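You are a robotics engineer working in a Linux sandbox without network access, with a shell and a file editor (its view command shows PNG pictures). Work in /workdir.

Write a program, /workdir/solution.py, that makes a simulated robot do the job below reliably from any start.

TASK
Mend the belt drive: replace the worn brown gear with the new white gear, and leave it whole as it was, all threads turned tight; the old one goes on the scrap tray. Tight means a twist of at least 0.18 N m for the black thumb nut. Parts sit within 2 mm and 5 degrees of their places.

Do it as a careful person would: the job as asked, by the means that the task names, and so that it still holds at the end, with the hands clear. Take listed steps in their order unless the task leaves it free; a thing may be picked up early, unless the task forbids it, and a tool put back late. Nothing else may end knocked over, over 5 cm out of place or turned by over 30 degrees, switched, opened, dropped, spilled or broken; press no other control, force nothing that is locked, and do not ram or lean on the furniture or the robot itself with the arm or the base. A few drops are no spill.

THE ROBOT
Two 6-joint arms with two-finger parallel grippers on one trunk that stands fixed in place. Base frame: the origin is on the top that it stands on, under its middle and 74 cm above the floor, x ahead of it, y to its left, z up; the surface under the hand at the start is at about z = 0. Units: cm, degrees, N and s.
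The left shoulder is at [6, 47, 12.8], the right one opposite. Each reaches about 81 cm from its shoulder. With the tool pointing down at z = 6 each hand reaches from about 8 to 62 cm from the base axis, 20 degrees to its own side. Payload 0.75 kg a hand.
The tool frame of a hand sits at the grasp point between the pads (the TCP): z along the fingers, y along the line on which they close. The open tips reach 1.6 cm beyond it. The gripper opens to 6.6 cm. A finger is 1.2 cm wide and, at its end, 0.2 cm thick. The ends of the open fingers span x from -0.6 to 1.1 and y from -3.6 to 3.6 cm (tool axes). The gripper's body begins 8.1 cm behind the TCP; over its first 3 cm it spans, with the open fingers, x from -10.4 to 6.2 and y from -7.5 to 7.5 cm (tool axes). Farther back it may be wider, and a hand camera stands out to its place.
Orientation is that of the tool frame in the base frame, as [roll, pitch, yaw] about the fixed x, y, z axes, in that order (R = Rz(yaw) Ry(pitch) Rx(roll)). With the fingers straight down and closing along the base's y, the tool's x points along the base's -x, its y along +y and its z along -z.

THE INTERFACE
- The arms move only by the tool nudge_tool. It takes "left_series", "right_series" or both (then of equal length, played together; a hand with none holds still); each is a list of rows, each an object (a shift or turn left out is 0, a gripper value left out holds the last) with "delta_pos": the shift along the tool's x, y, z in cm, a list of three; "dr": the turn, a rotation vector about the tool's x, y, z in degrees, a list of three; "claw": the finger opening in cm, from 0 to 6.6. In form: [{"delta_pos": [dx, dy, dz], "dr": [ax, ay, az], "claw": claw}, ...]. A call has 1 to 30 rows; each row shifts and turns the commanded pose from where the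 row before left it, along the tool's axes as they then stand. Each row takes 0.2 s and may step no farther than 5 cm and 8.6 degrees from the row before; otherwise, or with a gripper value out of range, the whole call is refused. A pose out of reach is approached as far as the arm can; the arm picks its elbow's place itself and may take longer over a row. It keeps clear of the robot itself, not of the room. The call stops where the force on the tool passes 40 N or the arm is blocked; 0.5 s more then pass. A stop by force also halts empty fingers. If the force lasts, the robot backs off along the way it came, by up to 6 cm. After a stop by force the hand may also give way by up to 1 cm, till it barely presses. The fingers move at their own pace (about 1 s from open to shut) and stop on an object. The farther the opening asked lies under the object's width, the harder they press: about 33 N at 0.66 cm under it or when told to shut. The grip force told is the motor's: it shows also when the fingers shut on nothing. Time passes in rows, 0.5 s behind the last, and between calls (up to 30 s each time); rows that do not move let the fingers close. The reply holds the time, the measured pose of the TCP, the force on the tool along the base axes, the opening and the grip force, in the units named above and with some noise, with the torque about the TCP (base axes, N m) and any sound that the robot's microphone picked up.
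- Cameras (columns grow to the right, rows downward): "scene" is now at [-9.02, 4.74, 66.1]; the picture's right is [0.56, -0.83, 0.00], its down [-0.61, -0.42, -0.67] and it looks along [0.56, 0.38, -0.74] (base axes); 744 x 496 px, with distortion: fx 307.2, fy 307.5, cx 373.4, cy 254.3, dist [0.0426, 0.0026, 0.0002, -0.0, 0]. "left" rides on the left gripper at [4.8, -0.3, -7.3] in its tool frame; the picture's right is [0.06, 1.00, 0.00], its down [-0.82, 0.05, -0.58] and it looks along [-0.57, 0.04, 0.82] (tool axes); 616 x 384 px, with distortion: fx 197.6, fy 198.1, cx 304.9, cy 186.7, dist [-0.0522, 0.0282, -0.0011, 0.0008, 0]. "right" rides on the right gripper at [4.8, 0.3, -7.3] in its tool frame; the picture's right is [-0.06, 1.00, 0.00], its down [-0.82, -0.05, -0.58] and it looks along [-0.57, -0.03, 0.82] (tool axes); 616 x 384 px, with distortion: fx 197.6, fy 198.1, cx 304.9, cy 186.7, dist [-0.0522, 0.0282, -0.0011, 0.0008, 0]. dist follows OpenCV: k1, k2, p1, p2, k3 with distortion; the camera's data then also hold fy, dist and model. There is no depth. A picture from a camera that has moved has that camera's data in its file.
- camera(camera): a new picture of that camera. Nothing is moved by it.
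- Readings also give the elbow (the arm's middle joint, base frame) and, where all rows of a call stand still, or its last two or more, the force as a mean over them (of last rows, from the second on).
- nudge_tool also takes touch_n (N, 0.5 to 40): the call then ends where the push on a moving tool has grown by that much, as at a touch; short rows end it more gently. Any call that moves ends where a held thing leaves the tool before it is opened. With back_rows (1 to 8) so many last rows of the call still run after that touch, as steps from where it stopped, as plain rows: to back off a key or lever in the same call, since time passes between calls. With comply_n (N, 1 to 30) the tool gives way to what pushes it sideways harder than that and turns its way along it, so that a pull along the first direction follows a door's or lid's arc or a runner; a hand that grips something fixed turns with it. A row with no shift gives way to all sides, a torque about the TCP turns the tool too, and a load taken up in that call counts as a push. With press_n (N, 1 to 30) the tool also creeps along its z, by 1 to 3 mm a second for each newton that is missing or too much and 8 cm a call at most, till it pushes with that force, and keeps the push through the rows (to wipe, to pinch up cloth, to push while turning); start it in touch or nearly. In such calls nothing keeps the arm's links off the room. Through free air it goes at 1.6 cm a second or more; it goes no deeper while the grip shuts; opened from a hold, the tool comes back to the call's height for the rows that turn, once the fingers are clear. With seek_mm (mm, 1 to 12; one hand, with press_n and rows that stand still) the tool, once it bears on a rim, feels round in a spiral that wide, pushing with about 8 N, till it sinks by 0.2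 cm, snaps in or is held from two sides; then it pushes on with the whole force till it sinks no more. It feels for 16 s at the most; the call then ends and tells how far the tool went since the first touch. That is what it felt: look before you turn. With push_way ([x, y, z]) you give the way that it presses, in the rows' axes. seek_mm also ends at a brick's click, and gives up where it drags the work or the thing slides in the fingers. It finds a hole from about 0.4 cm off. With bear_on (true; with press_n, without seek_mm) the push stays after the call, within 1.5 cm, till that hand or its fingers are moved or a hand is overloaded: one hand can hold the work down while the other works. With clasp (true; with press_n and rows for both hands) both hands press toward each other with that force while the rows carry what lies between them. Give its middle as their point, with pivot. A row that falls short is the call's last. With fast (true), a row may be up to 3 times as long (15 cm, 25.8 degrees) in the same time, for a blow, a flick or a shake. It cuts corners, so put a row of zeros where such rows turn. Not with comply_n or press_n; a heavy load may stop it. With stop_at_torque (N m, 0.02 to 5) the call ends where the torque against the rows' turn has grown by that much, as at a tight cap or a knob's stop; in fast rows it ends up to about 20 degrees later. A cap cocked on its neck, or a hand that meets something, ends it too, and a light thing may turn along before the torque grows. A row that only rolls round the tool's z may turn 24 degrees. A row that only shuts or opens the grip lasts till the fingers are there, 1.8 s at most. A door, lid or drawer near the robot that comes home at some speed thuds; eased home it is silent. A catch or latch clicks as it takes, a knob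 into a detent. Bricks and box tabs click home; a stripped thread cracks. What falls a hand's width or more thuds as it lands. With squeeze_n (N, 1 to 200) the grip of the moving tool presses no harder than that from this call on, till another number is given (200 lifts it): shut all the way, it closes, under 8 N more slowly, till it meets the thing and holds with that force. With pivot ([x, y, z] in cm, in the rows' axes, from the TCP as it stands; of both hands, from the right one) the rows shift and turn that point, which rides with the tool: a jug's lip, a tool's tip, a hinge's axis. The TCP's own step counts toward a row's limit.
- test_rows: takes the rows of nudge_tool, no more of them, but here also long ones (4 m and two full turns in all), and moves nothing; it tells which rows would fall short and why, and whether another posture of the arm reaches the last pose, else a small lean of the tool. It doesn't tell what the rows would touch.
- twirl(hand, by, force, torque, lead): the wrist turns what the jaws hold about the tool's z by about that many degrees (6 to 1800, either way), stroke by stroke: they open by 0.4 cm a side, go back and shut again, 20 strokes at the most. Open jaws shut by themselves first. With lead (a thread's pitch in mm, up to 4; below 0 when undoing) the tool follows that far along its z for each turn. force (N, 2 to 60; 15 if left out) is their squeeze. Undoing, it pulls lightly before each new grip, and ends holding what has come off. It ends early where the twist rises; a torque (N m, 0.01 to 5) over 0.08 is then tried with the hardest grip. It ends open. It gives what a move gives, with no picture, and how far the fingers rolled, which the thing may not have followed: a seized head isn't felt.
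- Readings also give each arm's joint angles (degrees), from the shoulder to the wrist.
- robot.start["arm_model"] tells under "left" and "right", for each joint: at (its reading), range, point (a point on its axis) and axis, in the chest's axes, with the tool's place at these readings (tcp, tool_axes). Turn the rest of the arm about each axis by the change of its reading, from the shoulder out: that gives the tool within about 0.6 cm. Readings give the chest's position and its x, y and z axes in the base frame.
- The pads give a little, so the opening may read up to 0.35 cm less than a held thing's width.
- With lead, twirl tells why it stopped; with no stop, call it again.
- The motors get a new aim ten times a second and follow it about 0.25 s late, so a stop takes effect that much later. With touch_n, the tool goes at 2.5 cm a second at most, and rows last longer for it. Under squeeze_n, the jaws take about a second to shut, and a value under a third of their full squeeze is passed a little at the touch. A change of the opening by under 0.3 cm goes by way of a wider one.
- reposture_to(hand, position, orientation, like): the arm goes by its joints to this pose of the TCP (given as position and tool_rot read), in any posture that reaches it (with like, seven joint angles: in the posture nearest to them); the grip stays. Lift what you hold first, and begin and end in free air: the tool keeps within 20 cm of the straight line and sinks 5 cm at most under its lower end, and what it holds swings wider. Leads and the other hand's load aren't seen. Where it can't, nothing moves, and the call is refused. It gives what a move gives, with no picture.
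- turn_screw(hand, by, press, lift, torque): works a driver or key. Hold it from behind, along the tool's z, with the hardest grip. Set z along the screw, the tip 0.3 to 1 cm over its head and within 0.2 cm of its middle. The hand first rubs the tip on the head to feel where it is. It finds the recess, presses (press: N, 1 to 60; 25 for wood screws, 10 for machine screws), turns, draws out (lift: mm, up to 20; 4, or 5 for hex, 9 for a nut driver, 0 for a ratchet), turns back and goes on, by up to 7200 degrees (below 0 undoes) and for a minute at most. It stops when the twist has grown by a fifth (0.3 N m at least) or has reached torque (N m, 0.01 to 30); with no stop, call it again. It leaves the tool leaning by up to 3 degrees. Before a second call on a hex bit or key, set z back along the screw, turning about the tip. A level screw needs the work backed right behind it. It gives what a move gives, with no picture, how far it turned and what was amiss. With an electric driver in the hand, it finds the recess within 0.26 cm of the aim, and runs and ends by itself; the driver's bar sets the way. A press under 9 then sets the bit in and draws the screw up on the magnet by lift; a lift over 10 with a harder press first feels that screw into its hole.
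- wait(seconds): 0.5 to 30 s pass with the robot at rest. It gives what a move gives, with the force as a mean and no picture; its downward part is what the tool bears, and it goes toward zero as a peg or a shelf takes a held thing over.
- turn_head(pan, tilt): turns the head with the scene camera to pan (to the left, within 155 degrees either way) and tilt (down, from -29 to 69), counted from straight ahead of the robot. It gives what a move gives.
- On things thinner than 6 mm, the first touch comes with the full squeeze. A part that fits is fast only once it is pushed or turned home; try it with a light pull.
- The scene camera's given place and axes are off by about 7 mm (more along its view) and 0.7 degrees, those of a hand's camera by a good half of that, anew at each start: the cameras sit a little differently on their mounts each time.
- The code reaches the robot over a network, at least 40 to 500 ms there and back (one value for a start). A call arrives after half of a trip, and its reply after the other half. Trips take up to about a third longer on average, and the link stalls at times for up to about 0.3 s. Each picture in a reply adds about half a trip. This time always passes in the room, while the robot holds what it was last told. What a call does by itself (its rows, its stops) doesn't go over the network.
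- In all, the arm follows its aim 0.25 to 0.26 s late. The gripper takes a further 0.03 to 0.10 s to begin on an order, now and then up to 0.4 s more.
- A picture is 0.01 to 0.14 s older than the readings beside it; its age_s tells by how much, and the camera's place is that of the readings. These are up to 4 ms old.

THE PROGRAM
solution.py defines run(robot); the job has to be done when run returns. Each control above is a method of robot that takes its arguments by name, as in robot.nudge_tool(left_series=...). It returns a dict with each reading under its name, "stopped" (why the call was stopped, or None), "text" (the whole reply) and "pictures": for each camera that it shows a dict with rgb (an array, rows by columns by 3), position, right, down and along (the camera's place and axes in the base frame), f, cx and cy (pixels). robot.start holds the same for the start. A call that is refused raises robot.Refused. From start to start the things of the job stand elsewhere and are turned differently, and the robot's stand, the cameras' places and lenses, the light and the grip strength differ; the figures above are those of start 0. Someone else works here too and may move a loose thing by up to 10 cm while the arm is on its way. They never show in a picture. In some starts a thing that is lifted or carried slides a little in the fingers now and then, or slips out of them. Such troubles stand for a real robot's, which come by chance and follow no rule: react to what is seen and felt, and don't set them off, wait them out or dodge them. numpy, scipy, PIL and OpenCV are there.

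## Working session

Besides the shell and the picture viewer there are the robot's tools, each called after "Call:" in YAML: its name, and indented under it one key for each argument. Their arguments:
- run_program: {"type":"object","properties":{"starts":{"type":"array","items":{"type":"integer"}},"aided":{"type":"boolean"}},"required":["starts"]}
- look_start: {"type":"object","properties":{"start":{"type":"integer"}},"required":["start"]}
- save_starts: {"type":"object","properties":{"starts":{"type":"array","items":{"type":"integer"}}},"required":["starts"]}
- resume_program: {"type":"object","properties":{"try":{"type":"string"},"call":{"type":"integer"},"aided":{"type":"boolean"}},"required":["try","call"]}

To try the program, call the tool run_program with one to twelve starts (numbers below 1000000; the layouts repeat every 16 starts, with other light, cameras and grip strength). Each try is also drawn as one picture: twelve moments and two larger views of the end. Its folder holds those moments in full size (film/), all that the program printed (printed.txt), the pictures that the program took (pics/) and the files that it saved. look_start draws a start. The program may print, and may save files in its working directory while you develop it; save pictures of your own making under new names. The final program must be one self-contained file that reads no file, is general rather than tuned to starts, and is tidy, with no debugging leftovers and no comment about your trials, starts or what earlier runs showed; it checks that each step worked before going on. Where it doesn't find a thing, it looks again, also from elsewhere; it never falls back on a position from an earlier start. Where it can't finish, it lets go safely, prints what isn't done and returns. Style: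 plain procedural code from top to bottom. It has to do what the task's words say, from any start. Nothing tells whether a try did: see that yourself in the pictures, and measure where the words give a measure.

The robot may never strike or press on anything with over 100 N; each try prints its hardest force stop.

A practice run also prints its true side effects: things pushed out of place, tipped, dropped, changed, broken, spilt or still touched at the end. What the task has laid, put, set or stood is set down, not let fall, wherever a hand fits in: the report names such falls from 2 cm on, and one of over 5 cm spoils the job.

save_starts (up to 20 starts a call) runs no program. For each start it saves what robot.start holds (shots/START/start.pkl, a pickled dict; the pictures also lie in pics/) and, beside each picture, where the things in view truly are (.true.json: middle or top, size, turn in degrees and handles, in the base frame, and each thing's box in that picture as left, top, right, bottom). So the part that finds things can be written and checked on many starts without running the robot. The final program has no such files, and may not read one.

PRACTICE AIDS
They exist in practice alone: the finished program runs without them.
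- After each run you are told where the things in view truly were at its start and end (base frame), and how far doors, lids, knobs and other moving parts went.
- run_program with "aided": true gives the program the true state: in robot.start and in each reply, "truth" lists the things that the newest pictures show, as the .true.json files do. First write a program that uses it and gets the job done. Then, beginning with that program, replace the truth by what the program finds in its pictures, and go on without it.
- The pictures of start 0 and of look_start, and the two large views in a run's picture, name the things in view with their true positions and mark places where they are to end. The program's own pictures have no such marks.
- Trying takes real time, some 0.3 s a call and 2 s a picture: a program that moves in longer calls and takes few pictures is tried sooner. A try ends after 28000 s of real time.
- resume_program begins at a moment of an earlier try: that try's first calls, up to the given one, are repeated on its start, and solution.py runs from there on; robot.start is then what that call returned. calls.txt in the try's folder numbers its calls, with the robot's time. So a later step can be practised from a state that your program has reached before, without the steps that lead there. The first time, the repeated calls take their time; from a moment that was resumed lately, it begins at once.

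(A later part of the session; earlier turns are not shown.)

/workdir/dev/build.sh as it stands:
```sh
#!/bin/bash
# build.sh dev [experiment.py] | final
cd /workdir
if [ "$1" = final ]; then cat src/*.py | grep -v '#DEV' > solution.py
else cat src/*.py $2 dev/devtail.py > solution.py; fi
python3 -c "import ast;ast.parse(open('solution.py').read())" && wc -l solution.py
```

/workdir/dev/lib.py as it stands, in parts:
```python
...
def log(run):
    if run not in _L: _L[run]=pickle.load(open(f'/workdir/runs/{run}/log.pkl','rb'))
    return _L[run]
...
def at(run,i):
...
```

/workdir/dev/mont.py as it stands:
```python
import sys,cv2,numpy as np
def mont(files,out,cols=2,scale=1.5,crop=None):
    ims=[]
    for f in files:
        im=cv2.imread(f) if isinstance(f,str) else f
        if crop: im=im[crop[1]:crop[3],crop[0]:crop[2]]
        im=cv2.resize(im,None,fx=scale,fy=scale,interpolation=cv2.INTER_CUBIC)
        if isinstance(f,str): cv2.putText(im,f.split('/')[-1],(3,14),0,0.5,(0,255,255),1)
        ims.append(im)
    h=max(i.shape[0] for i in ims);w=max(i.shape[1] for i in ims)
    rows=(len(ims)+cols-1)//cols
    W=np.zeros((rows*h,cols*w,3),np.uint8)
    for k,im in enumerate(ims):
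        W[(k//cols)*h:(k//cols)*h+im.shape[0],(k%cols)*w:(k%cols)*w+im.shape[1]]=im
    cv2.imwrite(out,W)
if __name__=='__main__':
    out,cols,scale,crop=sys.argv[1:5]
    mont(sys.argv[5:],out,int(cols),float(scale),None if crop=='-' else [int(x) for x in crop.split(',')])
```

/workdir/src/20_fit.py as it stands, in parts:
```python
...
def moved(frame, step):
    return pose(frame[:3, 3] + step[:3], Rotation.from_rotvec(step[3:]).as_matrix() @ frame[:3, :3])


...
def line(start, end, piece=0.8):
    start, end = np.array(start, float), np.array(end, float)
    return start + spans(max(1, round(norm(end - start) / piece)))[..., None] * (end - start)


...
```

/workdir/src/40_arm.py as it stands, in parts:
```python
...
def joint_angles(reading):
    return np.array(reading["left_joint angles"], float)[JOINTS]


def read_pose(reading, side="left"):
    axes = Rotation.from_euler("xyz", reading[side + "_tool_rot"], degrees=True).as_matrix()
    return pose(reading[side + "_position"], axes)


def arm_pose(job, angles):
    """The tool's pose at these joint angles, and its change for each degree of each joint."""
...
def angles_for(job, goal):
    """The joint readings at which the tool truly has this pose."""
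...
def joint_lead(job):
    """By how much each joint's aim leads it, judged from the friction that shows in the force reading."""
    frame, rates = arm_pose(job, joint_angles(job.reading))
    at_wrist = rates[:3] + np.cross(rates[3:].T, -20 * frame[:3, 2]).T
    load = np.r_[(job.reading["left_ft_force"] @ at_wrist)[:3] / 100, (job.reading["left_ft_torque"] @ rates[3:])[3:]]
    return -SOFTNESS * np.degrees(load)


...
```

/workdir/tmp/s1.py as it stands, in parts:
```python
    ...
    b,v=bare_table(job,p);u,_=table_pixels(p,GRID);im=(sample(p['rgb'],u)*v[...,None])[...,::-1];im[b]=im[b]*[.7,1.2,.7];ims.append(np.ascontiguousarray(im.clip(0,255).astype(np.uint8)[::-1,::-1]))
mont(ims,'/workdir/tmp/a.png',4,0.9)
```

```bash
cd /workdir && for s in 0 3 11; do echo == $s; grep ' tw ' runs/007_start$s/say.txt | sed -E 's/.*, (-?[0-9.]+)\] w.*/\1/' | tr '\n' ' '; echo; grep '!!\|hold\|pull\|mount' runs/007_start$s/say.txt | sed 's/  */ /g' | cut -c1-130; grep rolled runs/007_start$s/say.txt | tail -1;  done; grep settle runs/007_start3/say.txt | sed 's/  */ /g' | sed -n '45,80p'
```

```text
== 0
0.18 0.24 0.34 0.3 0.39 0.44 0.4 0.47 0.46 0.5 0.47 0.52 0.48 0.35 0.35 0.32 0.38 0.55 0.35 0.71 0.85 0.51 0.51 0.74 0.92 0.27 0.0 0.04 0.02 0.05 
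6 mount 0.91 [ 0.06 -0.04 -0.04] [-0.3 -0.2 -0.1]
55 pull 85.3 [ 0.06 8.79 11.75] [-0.1 0. ] q6 159.7 F [0.3, -1.1, -20.0] [-0.12, -0.43, -0.11] w 2.45 32.7
62 pull 96.5 [ 0.03 8.81 11.77] [ 0.3 -0.2] q6 159.6 F [-0.9, -0.3, -18.7] [-0.11, -0.45, -0.11] w 2.35 33.3
73 pull 111.2 [ 0.04 8.83 12.24] [0.5 0. ] q6 160.5 F [0.9, -1.5, -5.2] [-0.03, -0.28, -0.01] w 2.43 33.2
77 hold [ 0.07 -0.01 1.95] [0.19 0.06]
86 hold [ 0.08 -0.01 1.94] [0.29 0.09]
95 hold [ 0.08 -0.01 1.94] [0.31 0.09]
168 !! nudge_tool 247.1 ['stopped in row 5 (left hand): the torque grew by the amount asked; the commanded pose is now the measure
201 !! nudge_tool 272.8 ['stopped in row 1 (left hand): the held thing left the tool; the commanded pose is now the measured one']
168 rolled 247.1 [ 0.07  8.99 11.38] [0.6 0.2] q6 93.5 F [-0.9, 1.0, 0.8] [-0.16, -0.24, 0.01] w 2.48 7.4
== 3
0.22 0.27 0.35 0.42 0.42 0.44 0.54 0.51 0.46 0.35 0.35 0.23 0.23 0.23 0.33 0.41 0.49 0.53 0.49 0.43 0.33 0.43 0.48 0.25 0.37 0.54 0.32 0.34 0.46 0.42 
6 mount 0.85 [0.41 0.31 0.16] [ 0.1 -0.3 0.1]
63 pull 97.8 [-0.08 8.95 11.4 ] [-0.9 0.4] q6 159.5 F [-3.1, 1.0, -15.5] [-0.44, -0.04, 0.0] w 2.47 33.0
76 pull 115.6 [ 0.09 8.71 11.83] [0. 0.] q6 159.5 F [0.9, 0.4, -12.5] [-0.15, 0.0, -0.03] w 2.36 33.0
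85 pull 129.7 [ 0.03 8.84 12.21] [-0.1 -0. ] q6 159.7 F [-1.6, 1.6, -5.5] [-0.06, -0.33, -0.03] w 2.4 32.6
89 hold [ 0.06 -0.01 1.99] [ 0.43 -0.06]
91 hold [ 0.06 -0. 2. ] [ 0.61 -0.03]
93 hold [ 0.06 -0. 1.99] [ 0.43 -0.08]
168 !! nudge_tool 265.6 ['stopped in row 3 (left hand): the torque grew by the amount asked; the commanded pose is now the measure
168 rolled 265.6 [ 0.01  8.21 11.34] [ 0.  -0.3] q6 128.1 F [3.4, -2.5, -0.3] [0.16, 0.3, -0.13] w 2.38 9.3
== 11
0.22 0.32 0.34 0.37 0.34 0.45 0.52 0.51 0.47 0.46 0.32 0.39 0.32 0.29 0.41 0.47 0.37 0.63 0.71 0.66 0.35 0.73 0.26 0.06 0.07 -0.01 0.01 -0.04 0.05 0.0 
1 !! nudge_tool 0.8 ['right hand out of reach, approached as far as the arm can: row 1 (row 1: joint 5 at its end (1 is at the sho
7 mount 0.89 [ 0.65 0.58 -0.55] [-0.2 0.3 -0.1]
58 pull 95.0 [ 0.07 8.78 11.76] [-0. -0.2] q6 159.5 F [-7.3, 3.9, -19.2] [-0.16, -0.4, -0.09] w 2.43 33.2
69 pull 110.8 [ 0.17 8.66 11.8 ] [-0.1 0.1] q6 160.1 F [-7.5, 5.1, -14.2] [-0.27, -0.16, -0.04] w 2.38 32.6
81 pull 127.5 [ 0.12 8.8 12.22] [-0.6 0.2] q6 159.6 F [-2.5, 1.1, -4.9] [-0.04, -0.03, -0.03] w 2.36 32.9
85 hold [ 0.01 -0.01 2.01] [0.23 0.17]
94 hold [-0.01 -0.01 2.03] [0.37 0.21]
103 hold [-0.01 -0.01 2.03] [0.47 0.28]
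167 !! nudge_tool 262.9 ['stopped in row 14 (left hand): the torque grew by the amount asked; the commanded pose is now the measur
204 !! nudge_tool 303.5 ['stopped in row 1 (left hand): the held thing left the tool; the commanded pose is now the measured one']
167 rolled 262.9 [ 0.42  8.84 11.36] [ 0.1 -0.1] q6 -147.0 F [1.6, -0.4, 0.5] [-0.04, 0.1, -0.12] w 2.41 7.7
80 settle [ 0.03 -0.12 0.28] [ 0. -0.27 0.03] way [ 0.2 -0.16 -0.34 -0.14 0.27 0.27] lead [ 0.24 -0.51 0.41 0.08 -0.24 0.02]
81 settle [ 0.06 0.1 -0.02] [ 0.03 -0.15 -0. ] way [-0.12 -0.05 0.12 -0.11 -0.18 -0.08] lead [-0.09 -0.82 -0.46 -0.04 0.12 -0.01]
82 settle [ 0.01 0.05 -0.04] [ 0.06 -0.07 0.01] way [-0.03 -0.02 0.11 -0.09 -0.12 0. ] lead [-0.04 -0.32 0.28 -0.03 -0.07 -0.03]
89 settle [-0.04 0.06 -1.03] [-0.13 -0.4 0.02] way [-0. 0.12 1.86 -0.09 -2.38 0.04] lead [ 0.1 0.27 -0.27 0.01 0.1 -0. ]
90 settle [-0.01 -0.01 -0.05] [-0.05 -0.09 0.2 ] way [ 0.02 -0.04 0.16 -0.01 -0.22 0.22] lead [ 0.24 0.43 0.38 -0.07 -0.19 0.01]
91 settle [ 0.04 -0.04 -0.53] [-0.06 -0.07 0.17] way [ 0.02 0.31 0.61 0.02 -1.02 0.19] lead [ 0.24 0.43 0.38 -0.07 -0.19 0.01]
92 settle [-0.01 0.01 0.05] [-0.06 0.02 0.22] way [-0.04 -0.05 -0.02 0.07 0.05 0.16] lead [-0. 0.48 0.4 -0.04 -0.24 -0. ]
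93 settle [-0.02 0.01 -0.07] [-0.07 0.01 0.2 ] way [-0.03 -0.03 0.17 0.07 -0.18 0.15] lead [-0. 0.48 0.4 -0.04 -0.24 -0. ]
101 settle [-0.11 0.1 0.22] [ -0.19 -0.09 124.76] way [ -0.12 -0.38 0.11 0.18 0.21 124.6 ] lead [-0.14 0.45 0.34 -0.09 -0.23 0. ]
102 settle [0.14 0.03 0.32] [ 0.01 -0.56 0.57] way [ 0.01 -0.29 -0.24 -0.31 0.05 0.68] lead [-0.05 -0.55 0.07 0.08 0.18 0.02]
103 settle [ 0.11 -0.09 0.16] [-0.23 -0.17 -0.41] way [-0.03 -0. -0.33 0.11 0.07 -0.47] lead [ 0.01 -0.79 -0.42 -0.08 0.07 0. ]
104 settle [-0.08 0.1 -0.06] [ 0.18 0.07 -0.01] way [-0.01 -0.08 0.24 -0.12 -0. 0.02] lead [-0.12 -0.47 -0.54 0.05 0.2 0.01]
105 settle [ 0.08 -0.03 0.11] [-0.13 -0.18 0.08] way [-0.04 -0.05 -0.16 0.03 -0.02 0.04] lead [-0.06 -0.38 0.26 -0.08 -0. -0.01]
106 settle [-0.01 -0.06 -0.08] [-0.06 -0.12 0.07] way [ 0.09 0.01 0.15 -0.01 -0.29 0.16] lead [-0.24 -0.36 -0.5 0.08 0.22 -0.01]
107 settle [0.1 0.13 0.05] [-0.03 0.02 0.19] way [-0.26 0.01 -0.11 0.04 0.11 -0.08] lead [ 0.1 0.01 0.43 -0.01 -0.21 0.02]
108 settle [-0.03 -0.13 0.05] [-0.04 -0.12 -0.21] way [ 0.19 -0.03 -0.06 -0.02 -0.03 -0.01] lead [-0.11 -0.24 -0.09 0.07 -0.03 0.03]
113 settle [-0.06 0.26 -0.42] [0.18 0.36 0.68] way [-0.28 0.16 0.61 0.03 -0.37 0.39] lead [-0. -0.38 -0.19 -0.07 -0.04 -0.02]
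114 settle [-0.03 -0.03 0.13] [-0.12 -0.04 0. ] way [ 0.02 -0.15 -0.05 0.08 0.1 -0.01] lead [-0. 0.39 0.33 0. -0.21 0.03]
115 settle [-0.01 -0.1 0.18] [-0.15 -0.1 -0.51] way [ 0.09 -0.12 -0.19 0.08 0.16 -0.44] lead [ 0.01 -0.66 0.12 -0.02 0.16 0.01]
116 settle [ 0.13 -0.04 0.16] [-0.25 -0.3 -0.32] way [-0.07 -0.09 -0.19 0.06 -0.11 -0.41] lead [ 0.12 -0.69 -0.6 0.07 0.22 -0. ]
117 settle [-0.06 -0.02 0.03] [ 0.21 -0.14 0.18] way [ 0.18 -0.1 0.08 -0.26 0.01 0.45] lead [ 0.04 -0.58 -0.12 -0.06 -0.21 -0.01]
121 settle [-0.16 0.02 -0.16] [0.51 0.24 0.4 ] way [ 0.24 0.12 0.15 -0.34 0.19 0.75] lead [ 0.08 -0.58 -0.31 -0.06 0.14 -0.05]
122 settle [-0.06 -0.08 -0.02] [ 0.18 -0.07 -0.31] way [ 0.23 0.01 0.01 -0.2 0. -0.02] lead [ 0.14 0.2 0.21 -0.09 0.22 0.02]
123 settle [ 0.17 -0. 0.16] [-0.25 -0.18 0.21] way [-0.18 0. -0.32 0.13 0.03 -0.01] lead [-0.07 0.25 0.32 -0.05 -0.08 0.01]
124 settle [-0.02 0.12 0. ] [-0.14 0.04 -0.1 ] way [-0.2 -0.16 0.22 0.15 -0.1 -0.34] lead [ 0.08 0.47 -0.15 0.08 -0.12 0.05]
125 settle [-0.1 -0.06 0.01] [-0.15 0.04 -0.3 ] way [ 0.07 -0.13 0.16 0.16 -0.08 -0.28] lead [-0.15 -0.52 0.23 0.04 -0.01 -0.03]
126 settle [0. 0. 0.03] [-0.1 -0.04 -0.1 ] way [-0.03 -0.07 0.03 0.06 -0.05 -0.16] lead [ 0.13 -0.65 0.29 0.06 -0.09 0.01]
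130 settle [ 0.18 0.07 -0.02] [ 0.24 -0.23 0.79] way [-0.05 0.19 -0.22 -0.35 -0.05 0.85] lead [-0.04 -0.53 0.26 0.01 -0.17 -0. ]
131 settle [-0.02 0.03 -0.18] [ 0.07 0.23 -0.2 ] way [-0.05 0.2 0.08 0.06 -0.05 -0.27] lead [-0.03 0.41 -0.36 -0.07 0.03 -0. ]
132 settle [-0.02 0.01 0.15] [-0.23 -0.17 -0.3 ] way [-0.05 -0.3 0.13 0.12 -0.1 -0.38] lead [-0.07 0.31 -0.07 0.02 0.22 -0.01]
133 settle [ 0.07 -0.03 0.37] [-0.17 -0.25 -0.29] way [-0.02 -0.28 -0.35 0.02 0.32 -0.31] lead [-0.07 -0.37 0.45 0.03 -0.2 -0. ]
134 settle [-0.03 0.04 0.12] [-0.13 -0.18 0.19] way [-0.03 -0.29 0.18 0.02 -0.1 0.15] lead [ 0.11 -0.7 -0.44 -0.04 0.18 -0.01]
135 settle [ 0.07 -0.01 0.07] [0.11 0.15 0.22] way [-0.02 0.19 -0.4 -0.02 0.4 0.2 ] lead [ 0.04 -0.64 0.37 -0.02 -0.22 -0.01]
136 settle [ 0.06 -0.05 0.05] [0.05 0.08 0.02] way [ 0.02 0.16 -0.33 0. 0.26 0.04] lead [-0.27 -0.02 -0.5 -0.01 0.21 0. ]
137 settle [-0.03 -0.01 0.06] [-0.06 -0.26 -0.01] way [ 0.08 -0.22 0.19 -0.09 -0.23 0.09] lead [ 0.1 0.26 -0.45 0.07 0.23 -0.01]
141 settle [-0.1 0. 0.03] [-0.28 -0.67 0.46] way [ 0.11 -0.62 0.82 -0.1 -0.92 0.61] lead [ 0.01 -0.01 -0.06 0.07 -0.1 0.02]
```

```bash
cd /workdir
cat > tmp/k1.py <<'EOF'
import sys; sys.path.insert(0,'/workdir/dev')
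from lib import *
R=[]
for s in (0,3,6,11):
    run=f'007_start{s}';L=log(run);job=SimpleNamespace(**[l for l in L if 'job' in l[2]][-1][2]['job']);job.offsets=job.offsets*0
    last=L[0][2]
    for i,(n,k,r) in enumerate(L):
        if n=='nudge_tool' and 'left_series' in k and not r['stopped'] and (last['left_gripper_width']>3 and r['left_gripper_width']>3):
            job.reading=last;q0=angles_for(job,read_pose(last));l0=joint_lead(job);C=arm_pose(job,q0+l0)[0]
            for row in k['left_series']: C=C@moved(np.eye(4),np.r_[row.get('delta_pos',[0,0,0]),np.radians(row.get('dr',[0,0,0]))])
            c1=angles_for(job,C);job.reading=r;q1=angles_for(job,read_pose(r));l1=joint_lead(job)
            R.append((s,i,len(k['left_series']),c1-q0-l0,q1-q0,l0,l1,joint_angles(r)-joint_angles(last),q1))
        if 'left_position' in r: last=r
small=[x for x in R if x[2]==1 and abs(x[3]).max()<3]
dc,dq,l0,l1,dj=[np.array([x[k] for x in small]) for k in range(3,8)]
print(len(small),'resid',(dc-dq-(l1-l0)).std(0),'dq-dj',(dq-dj).std(0))
for j in range(6):
    A=np.c_[dq[:,j],l1[:,j],l0[:,j]];c=np.linalg.lstsq(A,dc[:,j],rcond=None)[0];print(j,c,(A@c-dc[:,j]).std().round(3))
import matplotlib; matplotlib.use('Agg')
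EOF
python3 tmp/k1.py; cat >> tmp/k1.py <<'EOF'
EOF
sed -i '$d' tmp/k1.py; cat >> tmp/k1.py <<'EOF'
ims=[]
for j in range(5):
  for (x,y,t) in ((l0[:,j]+dc[:,j],dq[:,j],'dq vs aim'),(l0[:,j]+dc[:,j]-dq[:,j],l1[:,j],'lead vs left')):
    im=np.full((380,380,3),255,np.uint8);cv2.putText(im,f'{j} {t}',(3,14),0,.5,(0,0,0))
    for g in np.arange(-1.25,1.3,.25): c=(0,0,0) if abs(g)<.01 else (220,220,220);cv2.line(im,(int(190+g*150),0),(int(190+g*150),380),c);cv2.line(im,(0,int(190+g*150)),(380,int(190+g*150)),c)
    for a,b,e in zip(x,y,small): cv2.circle(im,(int(190+a*150),int(190-b*150)),2,{0:(255,0,0),3:(0,0,255),6:(0,160,0),11:(200,0,200)}[e[0]],-1)
    ims.append(im)
mont(ims[::2]+ims[1::2],'/workdir/tmp/a.png',5,1)
big=[x for x in R if x[2]==15]
print('rolls dq',np.array([x[4] for x in big])[:,:5].std(0),'dl',np.array([x[6]-x[5] for x in big])[:,:5].std(0),np.array([x[3] for x in big])[:,:5].std(0))
EOF
python3 tmp/k1.py | tail -1
```

```text
267 resid [0.21 0.21 0.22 0.13 0.21 0.24] dq-dj [0.05 0.05 0.06 0.05 0.07 0.08]
0 [ 0.89  0.52 -0.57] 0.181
1 [ 0.64  1.2  -1.23] 0.178
2 [ 0.67  1.06 -0.97] 0.205
3 [ 0.58  1.01 -1.05] 0.107
4 [ 0.76  0.84 -0.86] 0.191
5 [ 0.62  1.87 -0.37] 0.186
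5 [ 0.62  1.87 -0.37] 0.186Traceback (most recent call last):
  File "/workdir/tmp/k1.py", line 19, in <module>
    import matplotlib; matplotlib.use('Agg')
    ^^^^^^^^^^^^^^^^^
ModuleNotFoundError: No module named 'matplotlib'
Traceback (most recent call last):
  File "/workdir/tmp/k1.py", line 28, in <module>
    print('rolls dq',np.array([x[4] for x in big])[:,:5].std(0),'dl',np.array([x[6]-x[5] for x in big])[:,:5].std(0),np.array([x[3] for x in big])[:,:5].std(0))
                     ~~~~~~~~~~~~~~~~~~~~~~~~~~~~~^^^^^^
IndexError: too many indices for array: array is 1-dimensional, but 2 were indexed
```

View /workdir/tmp/a.png

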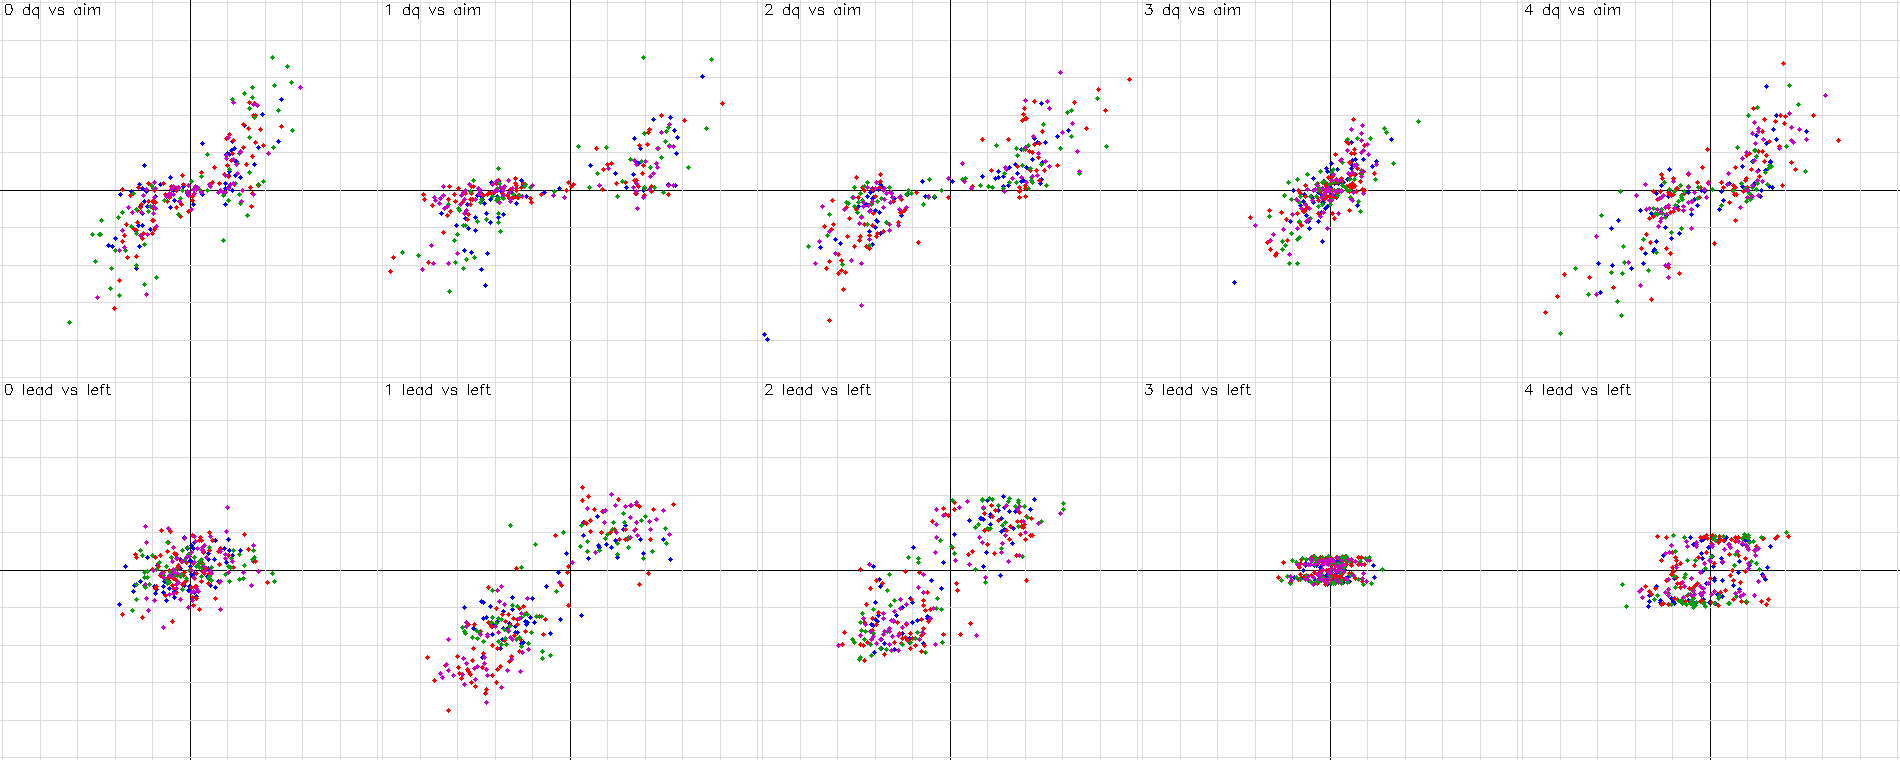

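```bash
cd /workdir && cat > tmp/k2.py <<'EOF'
import sys; sys.path.insert(0,'/workdir/dev')
from lib import *
ims=[]
for s in (6,3):
    R=[]
    run=f'007_start{s}';L=log(run);job=SimpleNamespace(**[l for l in L if 'job' in l[2]][-1][2]['job']);job.offsets=job.offsets*0
    C=read_pose(L[0][2])
    for i,(n,k,r) in enumerate(L):
        if n=='nudge_tool' and 'left_series' in k:
            if r['stopped']: break
            for row in k['left_series']: C=C@moved(np.eye(4),np.r_[row.get('delta_pos',[0,0,0]),np.radians(row.get('dr',[0,0,0]))])
            job.reading=r;c1=angles_for(job,C);q1=angles_for(job,read_pose(r));l1=joint_lead(job)
            row=k['left_series'][-1];typ=0 if 'delta_pos' in row else 1 if 'dr' in row else 2
            R.append((i,typ,c1,q1,l1))
    typ=np.array([x[1] for x in R]);c,q,l=[np.array([x[k] for x in R]) for k in (2,3,4)];n=q+l-c
    for t in range(3): print(s,['move','roll','claw'][t],np.diff(n,axis=0)[typ[1:]==t].std(0))
    print('std',n.std(0),'ac',[round(np.corrcoef(n[1:,j],n[:-1,j])[0,1],2).item() for j in range(6)])
    im=np.full((720,1400,3),255,np.uint8)
    for j in range(6):
        for g in (-.25,0,.25): cv2.line(im,(0,int(60+120*j+g*120)),(1400,int(60+120*j+g*120)),(200,200,200))
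        for k in range(len(R)): cv2.circle(im,(9*k,int(60+120*j-120*n[k,j])),3,[(0,0,0),(0,0,255),(0,180,0)][typ[k]],-1)
        D=np.arange(.12,1.5,.0002);v=abs(np.exp(2j*np.pi*(q+l)[:,j][typ==0][None]/D[:,None]).mean(1));print(j,D[v.argmax()].round(4),v.max().round(2),end='; ')
    ims.append(im);print()
cv2.imwrite('/workdir/tmp/a.png',ims[0])
EOF
python3 tmp/k2.py
```

```text
6 move [0.24 0.28 0.27 0.15 0.23 0.31]
6 roll [0.21 0.23 0.23 0.2  0.35 0.59]
6 claw [0.19 0.18 0.16 0.2  0.21 0.28]
std [0.21 0.22 0.22 0.14 0.23 0.31] ac [0.36, 0.29, 0.31, 0.32, 0.39, 0.24]
0 1.4704 0.56; 1 0.4176 0.25; 2 0.164 0.26; 3 1.4998 0.8; 4 0.1796 0.19; 5 1.489 0.4; 
3 move [0.19 0.25 0.28 0.13 0.25 0.27]
3 roll [0.23 0.28 0.28 0.12 0.29 0.76]
3 claw [0.26 0.27 0.31 0.15 0.25 0.11]
std [0.16 0.24 0.23 0.12 0.22 0.3 ] ac [0.13, 0.4, 0.23, 0.4, 0.31, 0.06]
0 1.4998 0.64; 1 0.348 0.23; 2 0.3804 0.29; 3 1.4998 0.79; 4 0.2166 0.2; 5 1.4676 0.56; 
```

View /workdir/tmp/a.png

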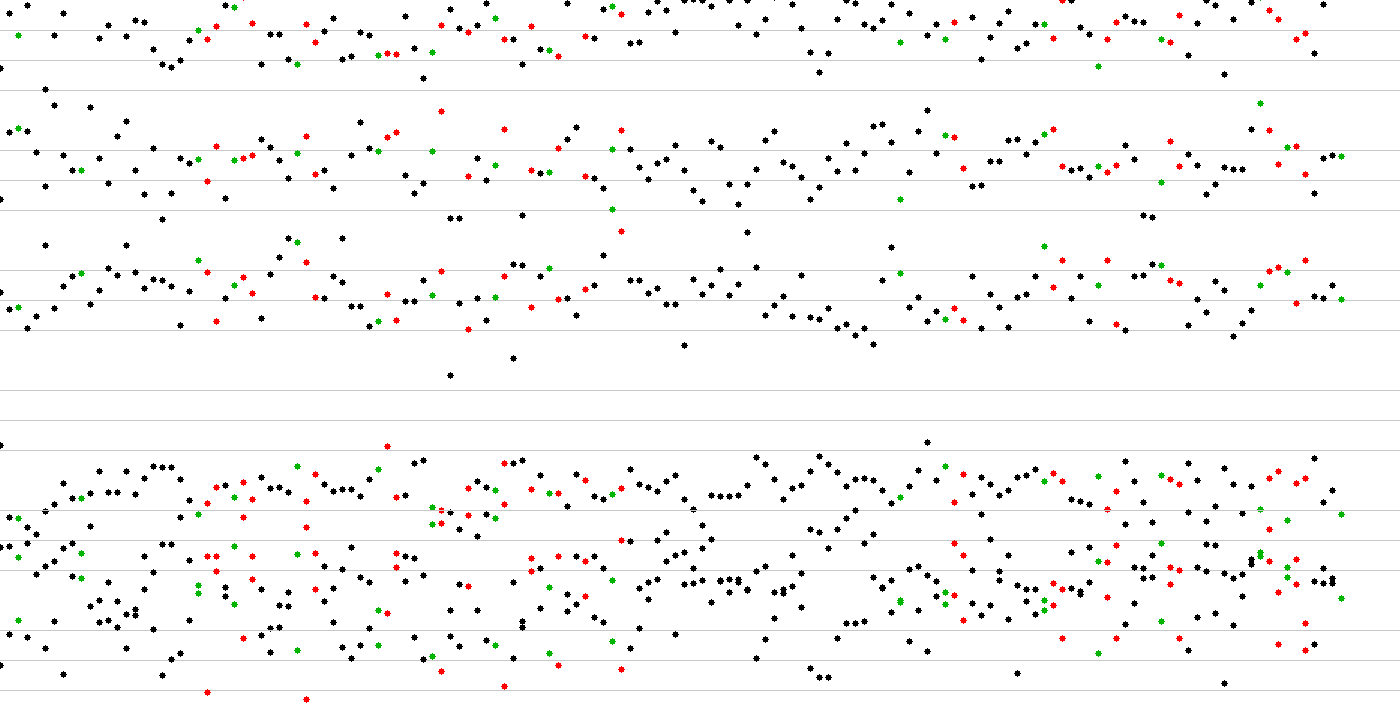

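```bash
cd /workdir && cat src/00_head.py src/20_fit.py
```

```text
"""Mends the belt drive with the left arm: swaps the worn brown gear for the new white one.

Poses are 4 x 4 matrices in cm, with the table at z = 0. The hand camera's mount is measured on the
fingers, and the arm's joint offsets on the drive. Each part is then located by its edges, where it
lies and again in the hand.
"""
from types import SimpleNamespace

import cv2
import numpy as np
from numpy.linalg import inv, norm
from scipy import ndimage
from scipy.optimize import least_squares
from scipy.spatial.transform import Rotation

# ---------------------------------------------------------------- poses and pictures

def pose(place=(0, 0, 0), axes=np.eye(3)):
    frame = np.eye(4)
    frame[:3, :3], frame[:3, 3] = axes, place
    return frame


def about_z(degrees):
    return Rotation.from_euler("z", degrees, degrees=True).as_matrix()


def apply(frame, points):
    return np.asarray(points, float) @ frame[:3, :3].T + frame[:3, 3]


def gap(start, end):
    """Shift and rotation vector that lead from one pose to another."""
    return np.r_[end[:3, 3] - start[:3, 3], Rotation.from_matrix(end[:3, :3] @ start[:3, :3].T).as_rotvec()]


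def moved(frame, step):
    return pose(frame[:3, 3] + step[:3], Rotation.from_rotvec(step[3:]).as_matrix() @ frame[:3, :3])


def yaw_of(frame):
    return np.degrees(np.arctan2(-frame[0, 1], frame[1, 1]))


def tilt_of(frame):
    return np.degrees(np.arccos(np.clip(frame[2, 2], -1, 1)))


def wrapped(angle, period=360):
    return (angle + period / 2) % period - period / 2


def camera_pose(picture):
    axes = np.array([picture["right"], picture["down"], picture["along"]], float).T
    return pose(picture["position"], Rotation.from_matrix(axes).as_matrix())


def project(picture, points):
    """Pixels of points given in the camera's frame."""
    depth = np.maximum(points[..., 2], 0.1)
    x, y = np.clip(points[..., 0] / depth, -4, 4), np.clip(points[..., 1] / depth, -4, 4)
    k1, k2, p1, p2, k3 = picture.get("dist", np.zeros(5))
    r2 = x * x + y * y
    gain = 1 + r2 * (k1 + r2 * (k2 + r2 * k3))
    u = x * gain + 2 * p1 * x * y + p2 * (r2 + 2 * x * x)
    v = y * gain + 2 * p2 * x * y + p1 * (r2 + 2 * y * y)
    return np.stack([picture["f"] * u + picture["cx"], picture.get("fy", picture["f"]) * v + picture["cy"]], -1)


def sample(image, pixels):
    flat = pixels.reshape(-1, pixels.shape[-2], 2).astype(np.float32)
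    values = cv2.remap(image.astype(np.float32), flat, None, cv2.INTER_LINEAR, borderMode=cv2.BORDER_REPLICATE)
    return values.reshape(pixels.shape[:-1] + image.shape[2:])


def in_view(picture, pixels):
    rows, columns = picture["rgb"].shape[:2]
    inside = ((pixels > 3) & (pixels < (columns - 4, rows - 4))).all(-1)
    if "fingers" in picture:
        inside &= sample(picture["fingers"], pixels) < 0.5
    return inside


# ---------------------------------------------------------------- fitting a shape's edges to a picture

def spans(count):
    """Five fractions inside each of so many equal pieces of 0..1."""
    return (np.arange(count)[:, None] + np.linspace(0.1, 0.9, 5)) / count


def line(start, end, piece=0.8):
    start, end = np.array(start, float), np.array(end, float)
    return start + spans(max(1, round(norm(end - start) / piece)))[..., None] * (end - start)


def rim(x, y, z, radius, count=0):
    angle = 2 * np.pi * spans(count or round(5 + 9 * radius))
    return np.stack([x + radius * np.cos(angle), y + radius * np.sin(angle), np.full_like(angle, z)], -1)


def outline(shape, eye):
    """Short pieces of a shape's edges, with the contours that its cylinders and slabs show to the eye."""
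    pieces = list(shape["edges"])
    for x, y, foot, top, radius in shape.get("flanks", ()):
        away = eye[:2] - (x, y)
        if norm(away) > 1.5 * radius:
            for side in (-1, 1):
                angle = np.arctan2(away[1], away[0]) + side * np.arccos(radius / norm(away))
                at = (x + radius * np.cos(angle), y + radius * np.sin(angle))
                pieces.append(line((*at, foot), (*at, top)))
    for x, y, foot, top, half_x, half_y in shape.get("slabs", ()):
        corners = np.array([(-1, -1), (1, -1), (1, 1), (-1, 1)]) * (half_x, half_y) + (x, y)
        for start, end in zip(corners, np.roll(corners, 1, 0)):
            middle = (start + end) / 2
            height = foot if (eye[:2] - middle) @ (middle - (x, y)) > 0 else top
            pieces.append(line((*start, height), (*end, height), 1.0))
    return np.concatenate(pieces)


def joined(*members):
    """One shape out of several, each given with its place."""
    whole = {"edges": [edge + place for shape, place in members for edge in shape["edges"]]}
    for kind in ("flanks", "slabs", "solids", "sheets"):
        whole[kind] = [(x + place[0], y + place[1], foot + place[2], top + place[2], *size)
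                       for shape, place in members for x, y, foot, top, *size in shape.get(kind, ())]
    return whole


def hidden(points, bodies):
    """Which points lie behind one of the bodies, each a shape with its pose, all in the camera's frame."""
    behind = np.zeros(points.shape[:-1], bool)
    for shape, frame in bodies:
        local, eye = apply(inv(frame), points), inv(frame)[:3, 3]
        way = eye - local + 1e-9
        flat, flat_way = local[..., :2], way[..., :2]
        for x, y, foot, top, radius in shape.get("solids", ()):
            ends = np.clip((np.array([foot + 0.02, top - 0.02]) - local[..., 2:]) / way[..., 2:], 0, 1)
            first, last = ends.min(-1), ends.max(-1)
            nearest = np.clip((((x, y) - flat) * flat_way).sum(-1) / (flat_way ** 2).sum(-1), first, last)
            behind |= (last > first) & (norm(flat + nearest[..., None] * flat_way - (x, y), axis=-1) < radius - 0.01)
        for x, y, foot, top, *half in shape.get("sheets", ()):
            part = (foot - local[..., 2]) / way[..., 2]
            behind |= (part > 0) & (part < 1) & (abs(flat + part[..., None] * flat_way - (x, y)) < half).all(-1)
    return behind


def edge_candidates(picture, pixels, normals, reach):
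    """Offsets and weights of the clearest steps in colour across each piece."""
    offsets = np.arange(-reach - 2, reach + 2.1, 0.5)
    across = pixels[:, :, None] + offsets[:, None] * normals[:, :, None]
    profile = sample(picture["rgb"], across).mean(1)
    slope = 2 * norm(ndimage.gaussian_filter1d(profile, 1.2, axis=1, order=1, mode="nearest"), axis=-1) / np.sqrt(3)
    before, here, after = slope[:, 2:-4], slope[:, 3:-3], slope[:, 4:-2]
    peaks = np.where((here > before) & (here >= after) & (here > 0.8), here, 0)
    places = offsets[3:-3] + 0.25 * np.clip((after - before) / np.maximum(2 * here - before - after, 1e-6), -1, 1)
    clearness = peaks / (peaks + 3) * peaks / (ndimage.maximum_filter1d(peaks, 13, axis=1) + 1e-6)
    best = np.argsort(-clearness, axis=1)[:, :int(2 + reach / 2)]
    return np.take_along_axis(places, best, 1), np.take_along_axis(clearness, best, 1)


def best_step(slopes, offsets, weights, start, guesses, widths):
    """From many first guesses, the change of pose (in prior sigmas) that puts most pieces on edges."""
    steps = guesses
    for width in widths:
        miss = offsets - (steps @ slopes.T)[:, :, None]
        pull = weights * np.exp(-0.5 * (miss / width) ** 2)
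        total = pull.sum(-1) + 1e-9
        trust = total / (total + 0.15) * weights.max(-1) / width ** 2
        normal = (trust[:, None, :] * slopes.T) @ slopes + np.eye(6)
        wanted = (trust * (pull * offsets).sum(-1) / total) @ slopes - start
        steps = np.linalg.solve(normal, wanted[..., None])[..., 0]
    miss = offsets - (steps @ slopes.T)[:, :, None]
    agreement = (weights * np.exp(-0.5 * (miss / 0.7) ** 2)).max(-1)
    winner = np.argmax(agreement.sum(-1) - 0.15 * ((steps + start) ** 2).sum(-1))
    return steps[winner], agreement[winner], normal[winner]


def fit(picture, shape, guess, sigma, others=(), pivot=(0, 0, 0)):
    """Pose of a shape in the camera's frame, near a guess.

    sigma is the guess's doubt in the shape's axes (cm, then degrees about the pivot). Returns the pose,
    the share of the shape's visible edges that the picture confirms, and the remaining covariance.
    """
    scale = np.r_[sigma[:3], np.radians(sigma[3:])]

    def placed(change):
        return guess @ moved(pose(pivot), change * scale) @ inv(pose(pivot))

    change = np.zeros(6)
    for attempt in range(3):
        frame = placed(change)
        pieces = outline(shape, inv(frame)[:3, 3])
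        points = apply(frame, pieces)
        pixels = project(picture, points)
        seen = (in_view(picture, pixels) & (points[..., 2] > 1) & ~hidden(points, [(shape, frame), *others])).all(1)
        if seen.sum() < 6:
            return guess, 0.0, np.diag(scale ** 2)
        pieces, pixels = pieces[seen], pixels[seen]
        normals = np.gradient(pixels, axis=1)[..., ::-1] * (1, -1)
        normals /= norm(normals, axis=-1, keepdims=True) + 1e-9
        shifted = np.array([project(picture, apply(placed(change + 1e-3 * axis), pieces)) for axis in np.eye(6)])
        slopes = 1e3 * ((shifted - pixels) * normals).sum(-1).mean(-1).T
        if attempt == 0:
            reach = np.clip(np.ceil(2.5 * np.percentile(norm(slopes, axis=1), 80)), 4, 24)
            guesses = np.random.default_rng(0).normal(size=(200, 6)) * np.linspace(0, 1.5, 200)[:, None] ** 0.5
            widths = np.geomspace(max(reach / 6, 1.5), 0.7, 9)
        else:
            reach, guesses, widths = 3, np.zeros((1, 6)), (0.8, 0.6, 0.5, 0.5)
        step, agreement, normal = best_step(slopes, *edge_candidates(picture, pixels, normals, reach),
                                            change, guesses, widths)
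        change = change + step
    return placed(change), agreement.mean(), inv(normal) * np.outer(scale, scale)




def search(picture, shape, guess, sigma, enough, others=(), pivot=(0, 0, 0), tries=40):
    """Like fit, for a rough guess: starts again at random until the picture confirms enough."""
    scale = np.r_[sigma[:3], np.radians(sigma[3:])]
    dice = np.random.default_rng(1)
    best = fit(picture, shape, guess, sigma, others, pivot)
    for attempt in range(tries):
        if best[1] > enough:
            break
        start, spread = (best[0], 0.6) if attempt % 2 else (guess, 1.2)
        start = start @ moved(pose(pivot), spread * scale * dice.normal(size=6)) @ inv(pose(pivot))
        best = max(best, fit(picture, shape, start, np.multiply(sigma, 0.5), others, pivot), key=lambda f: f[1])
    return best
```

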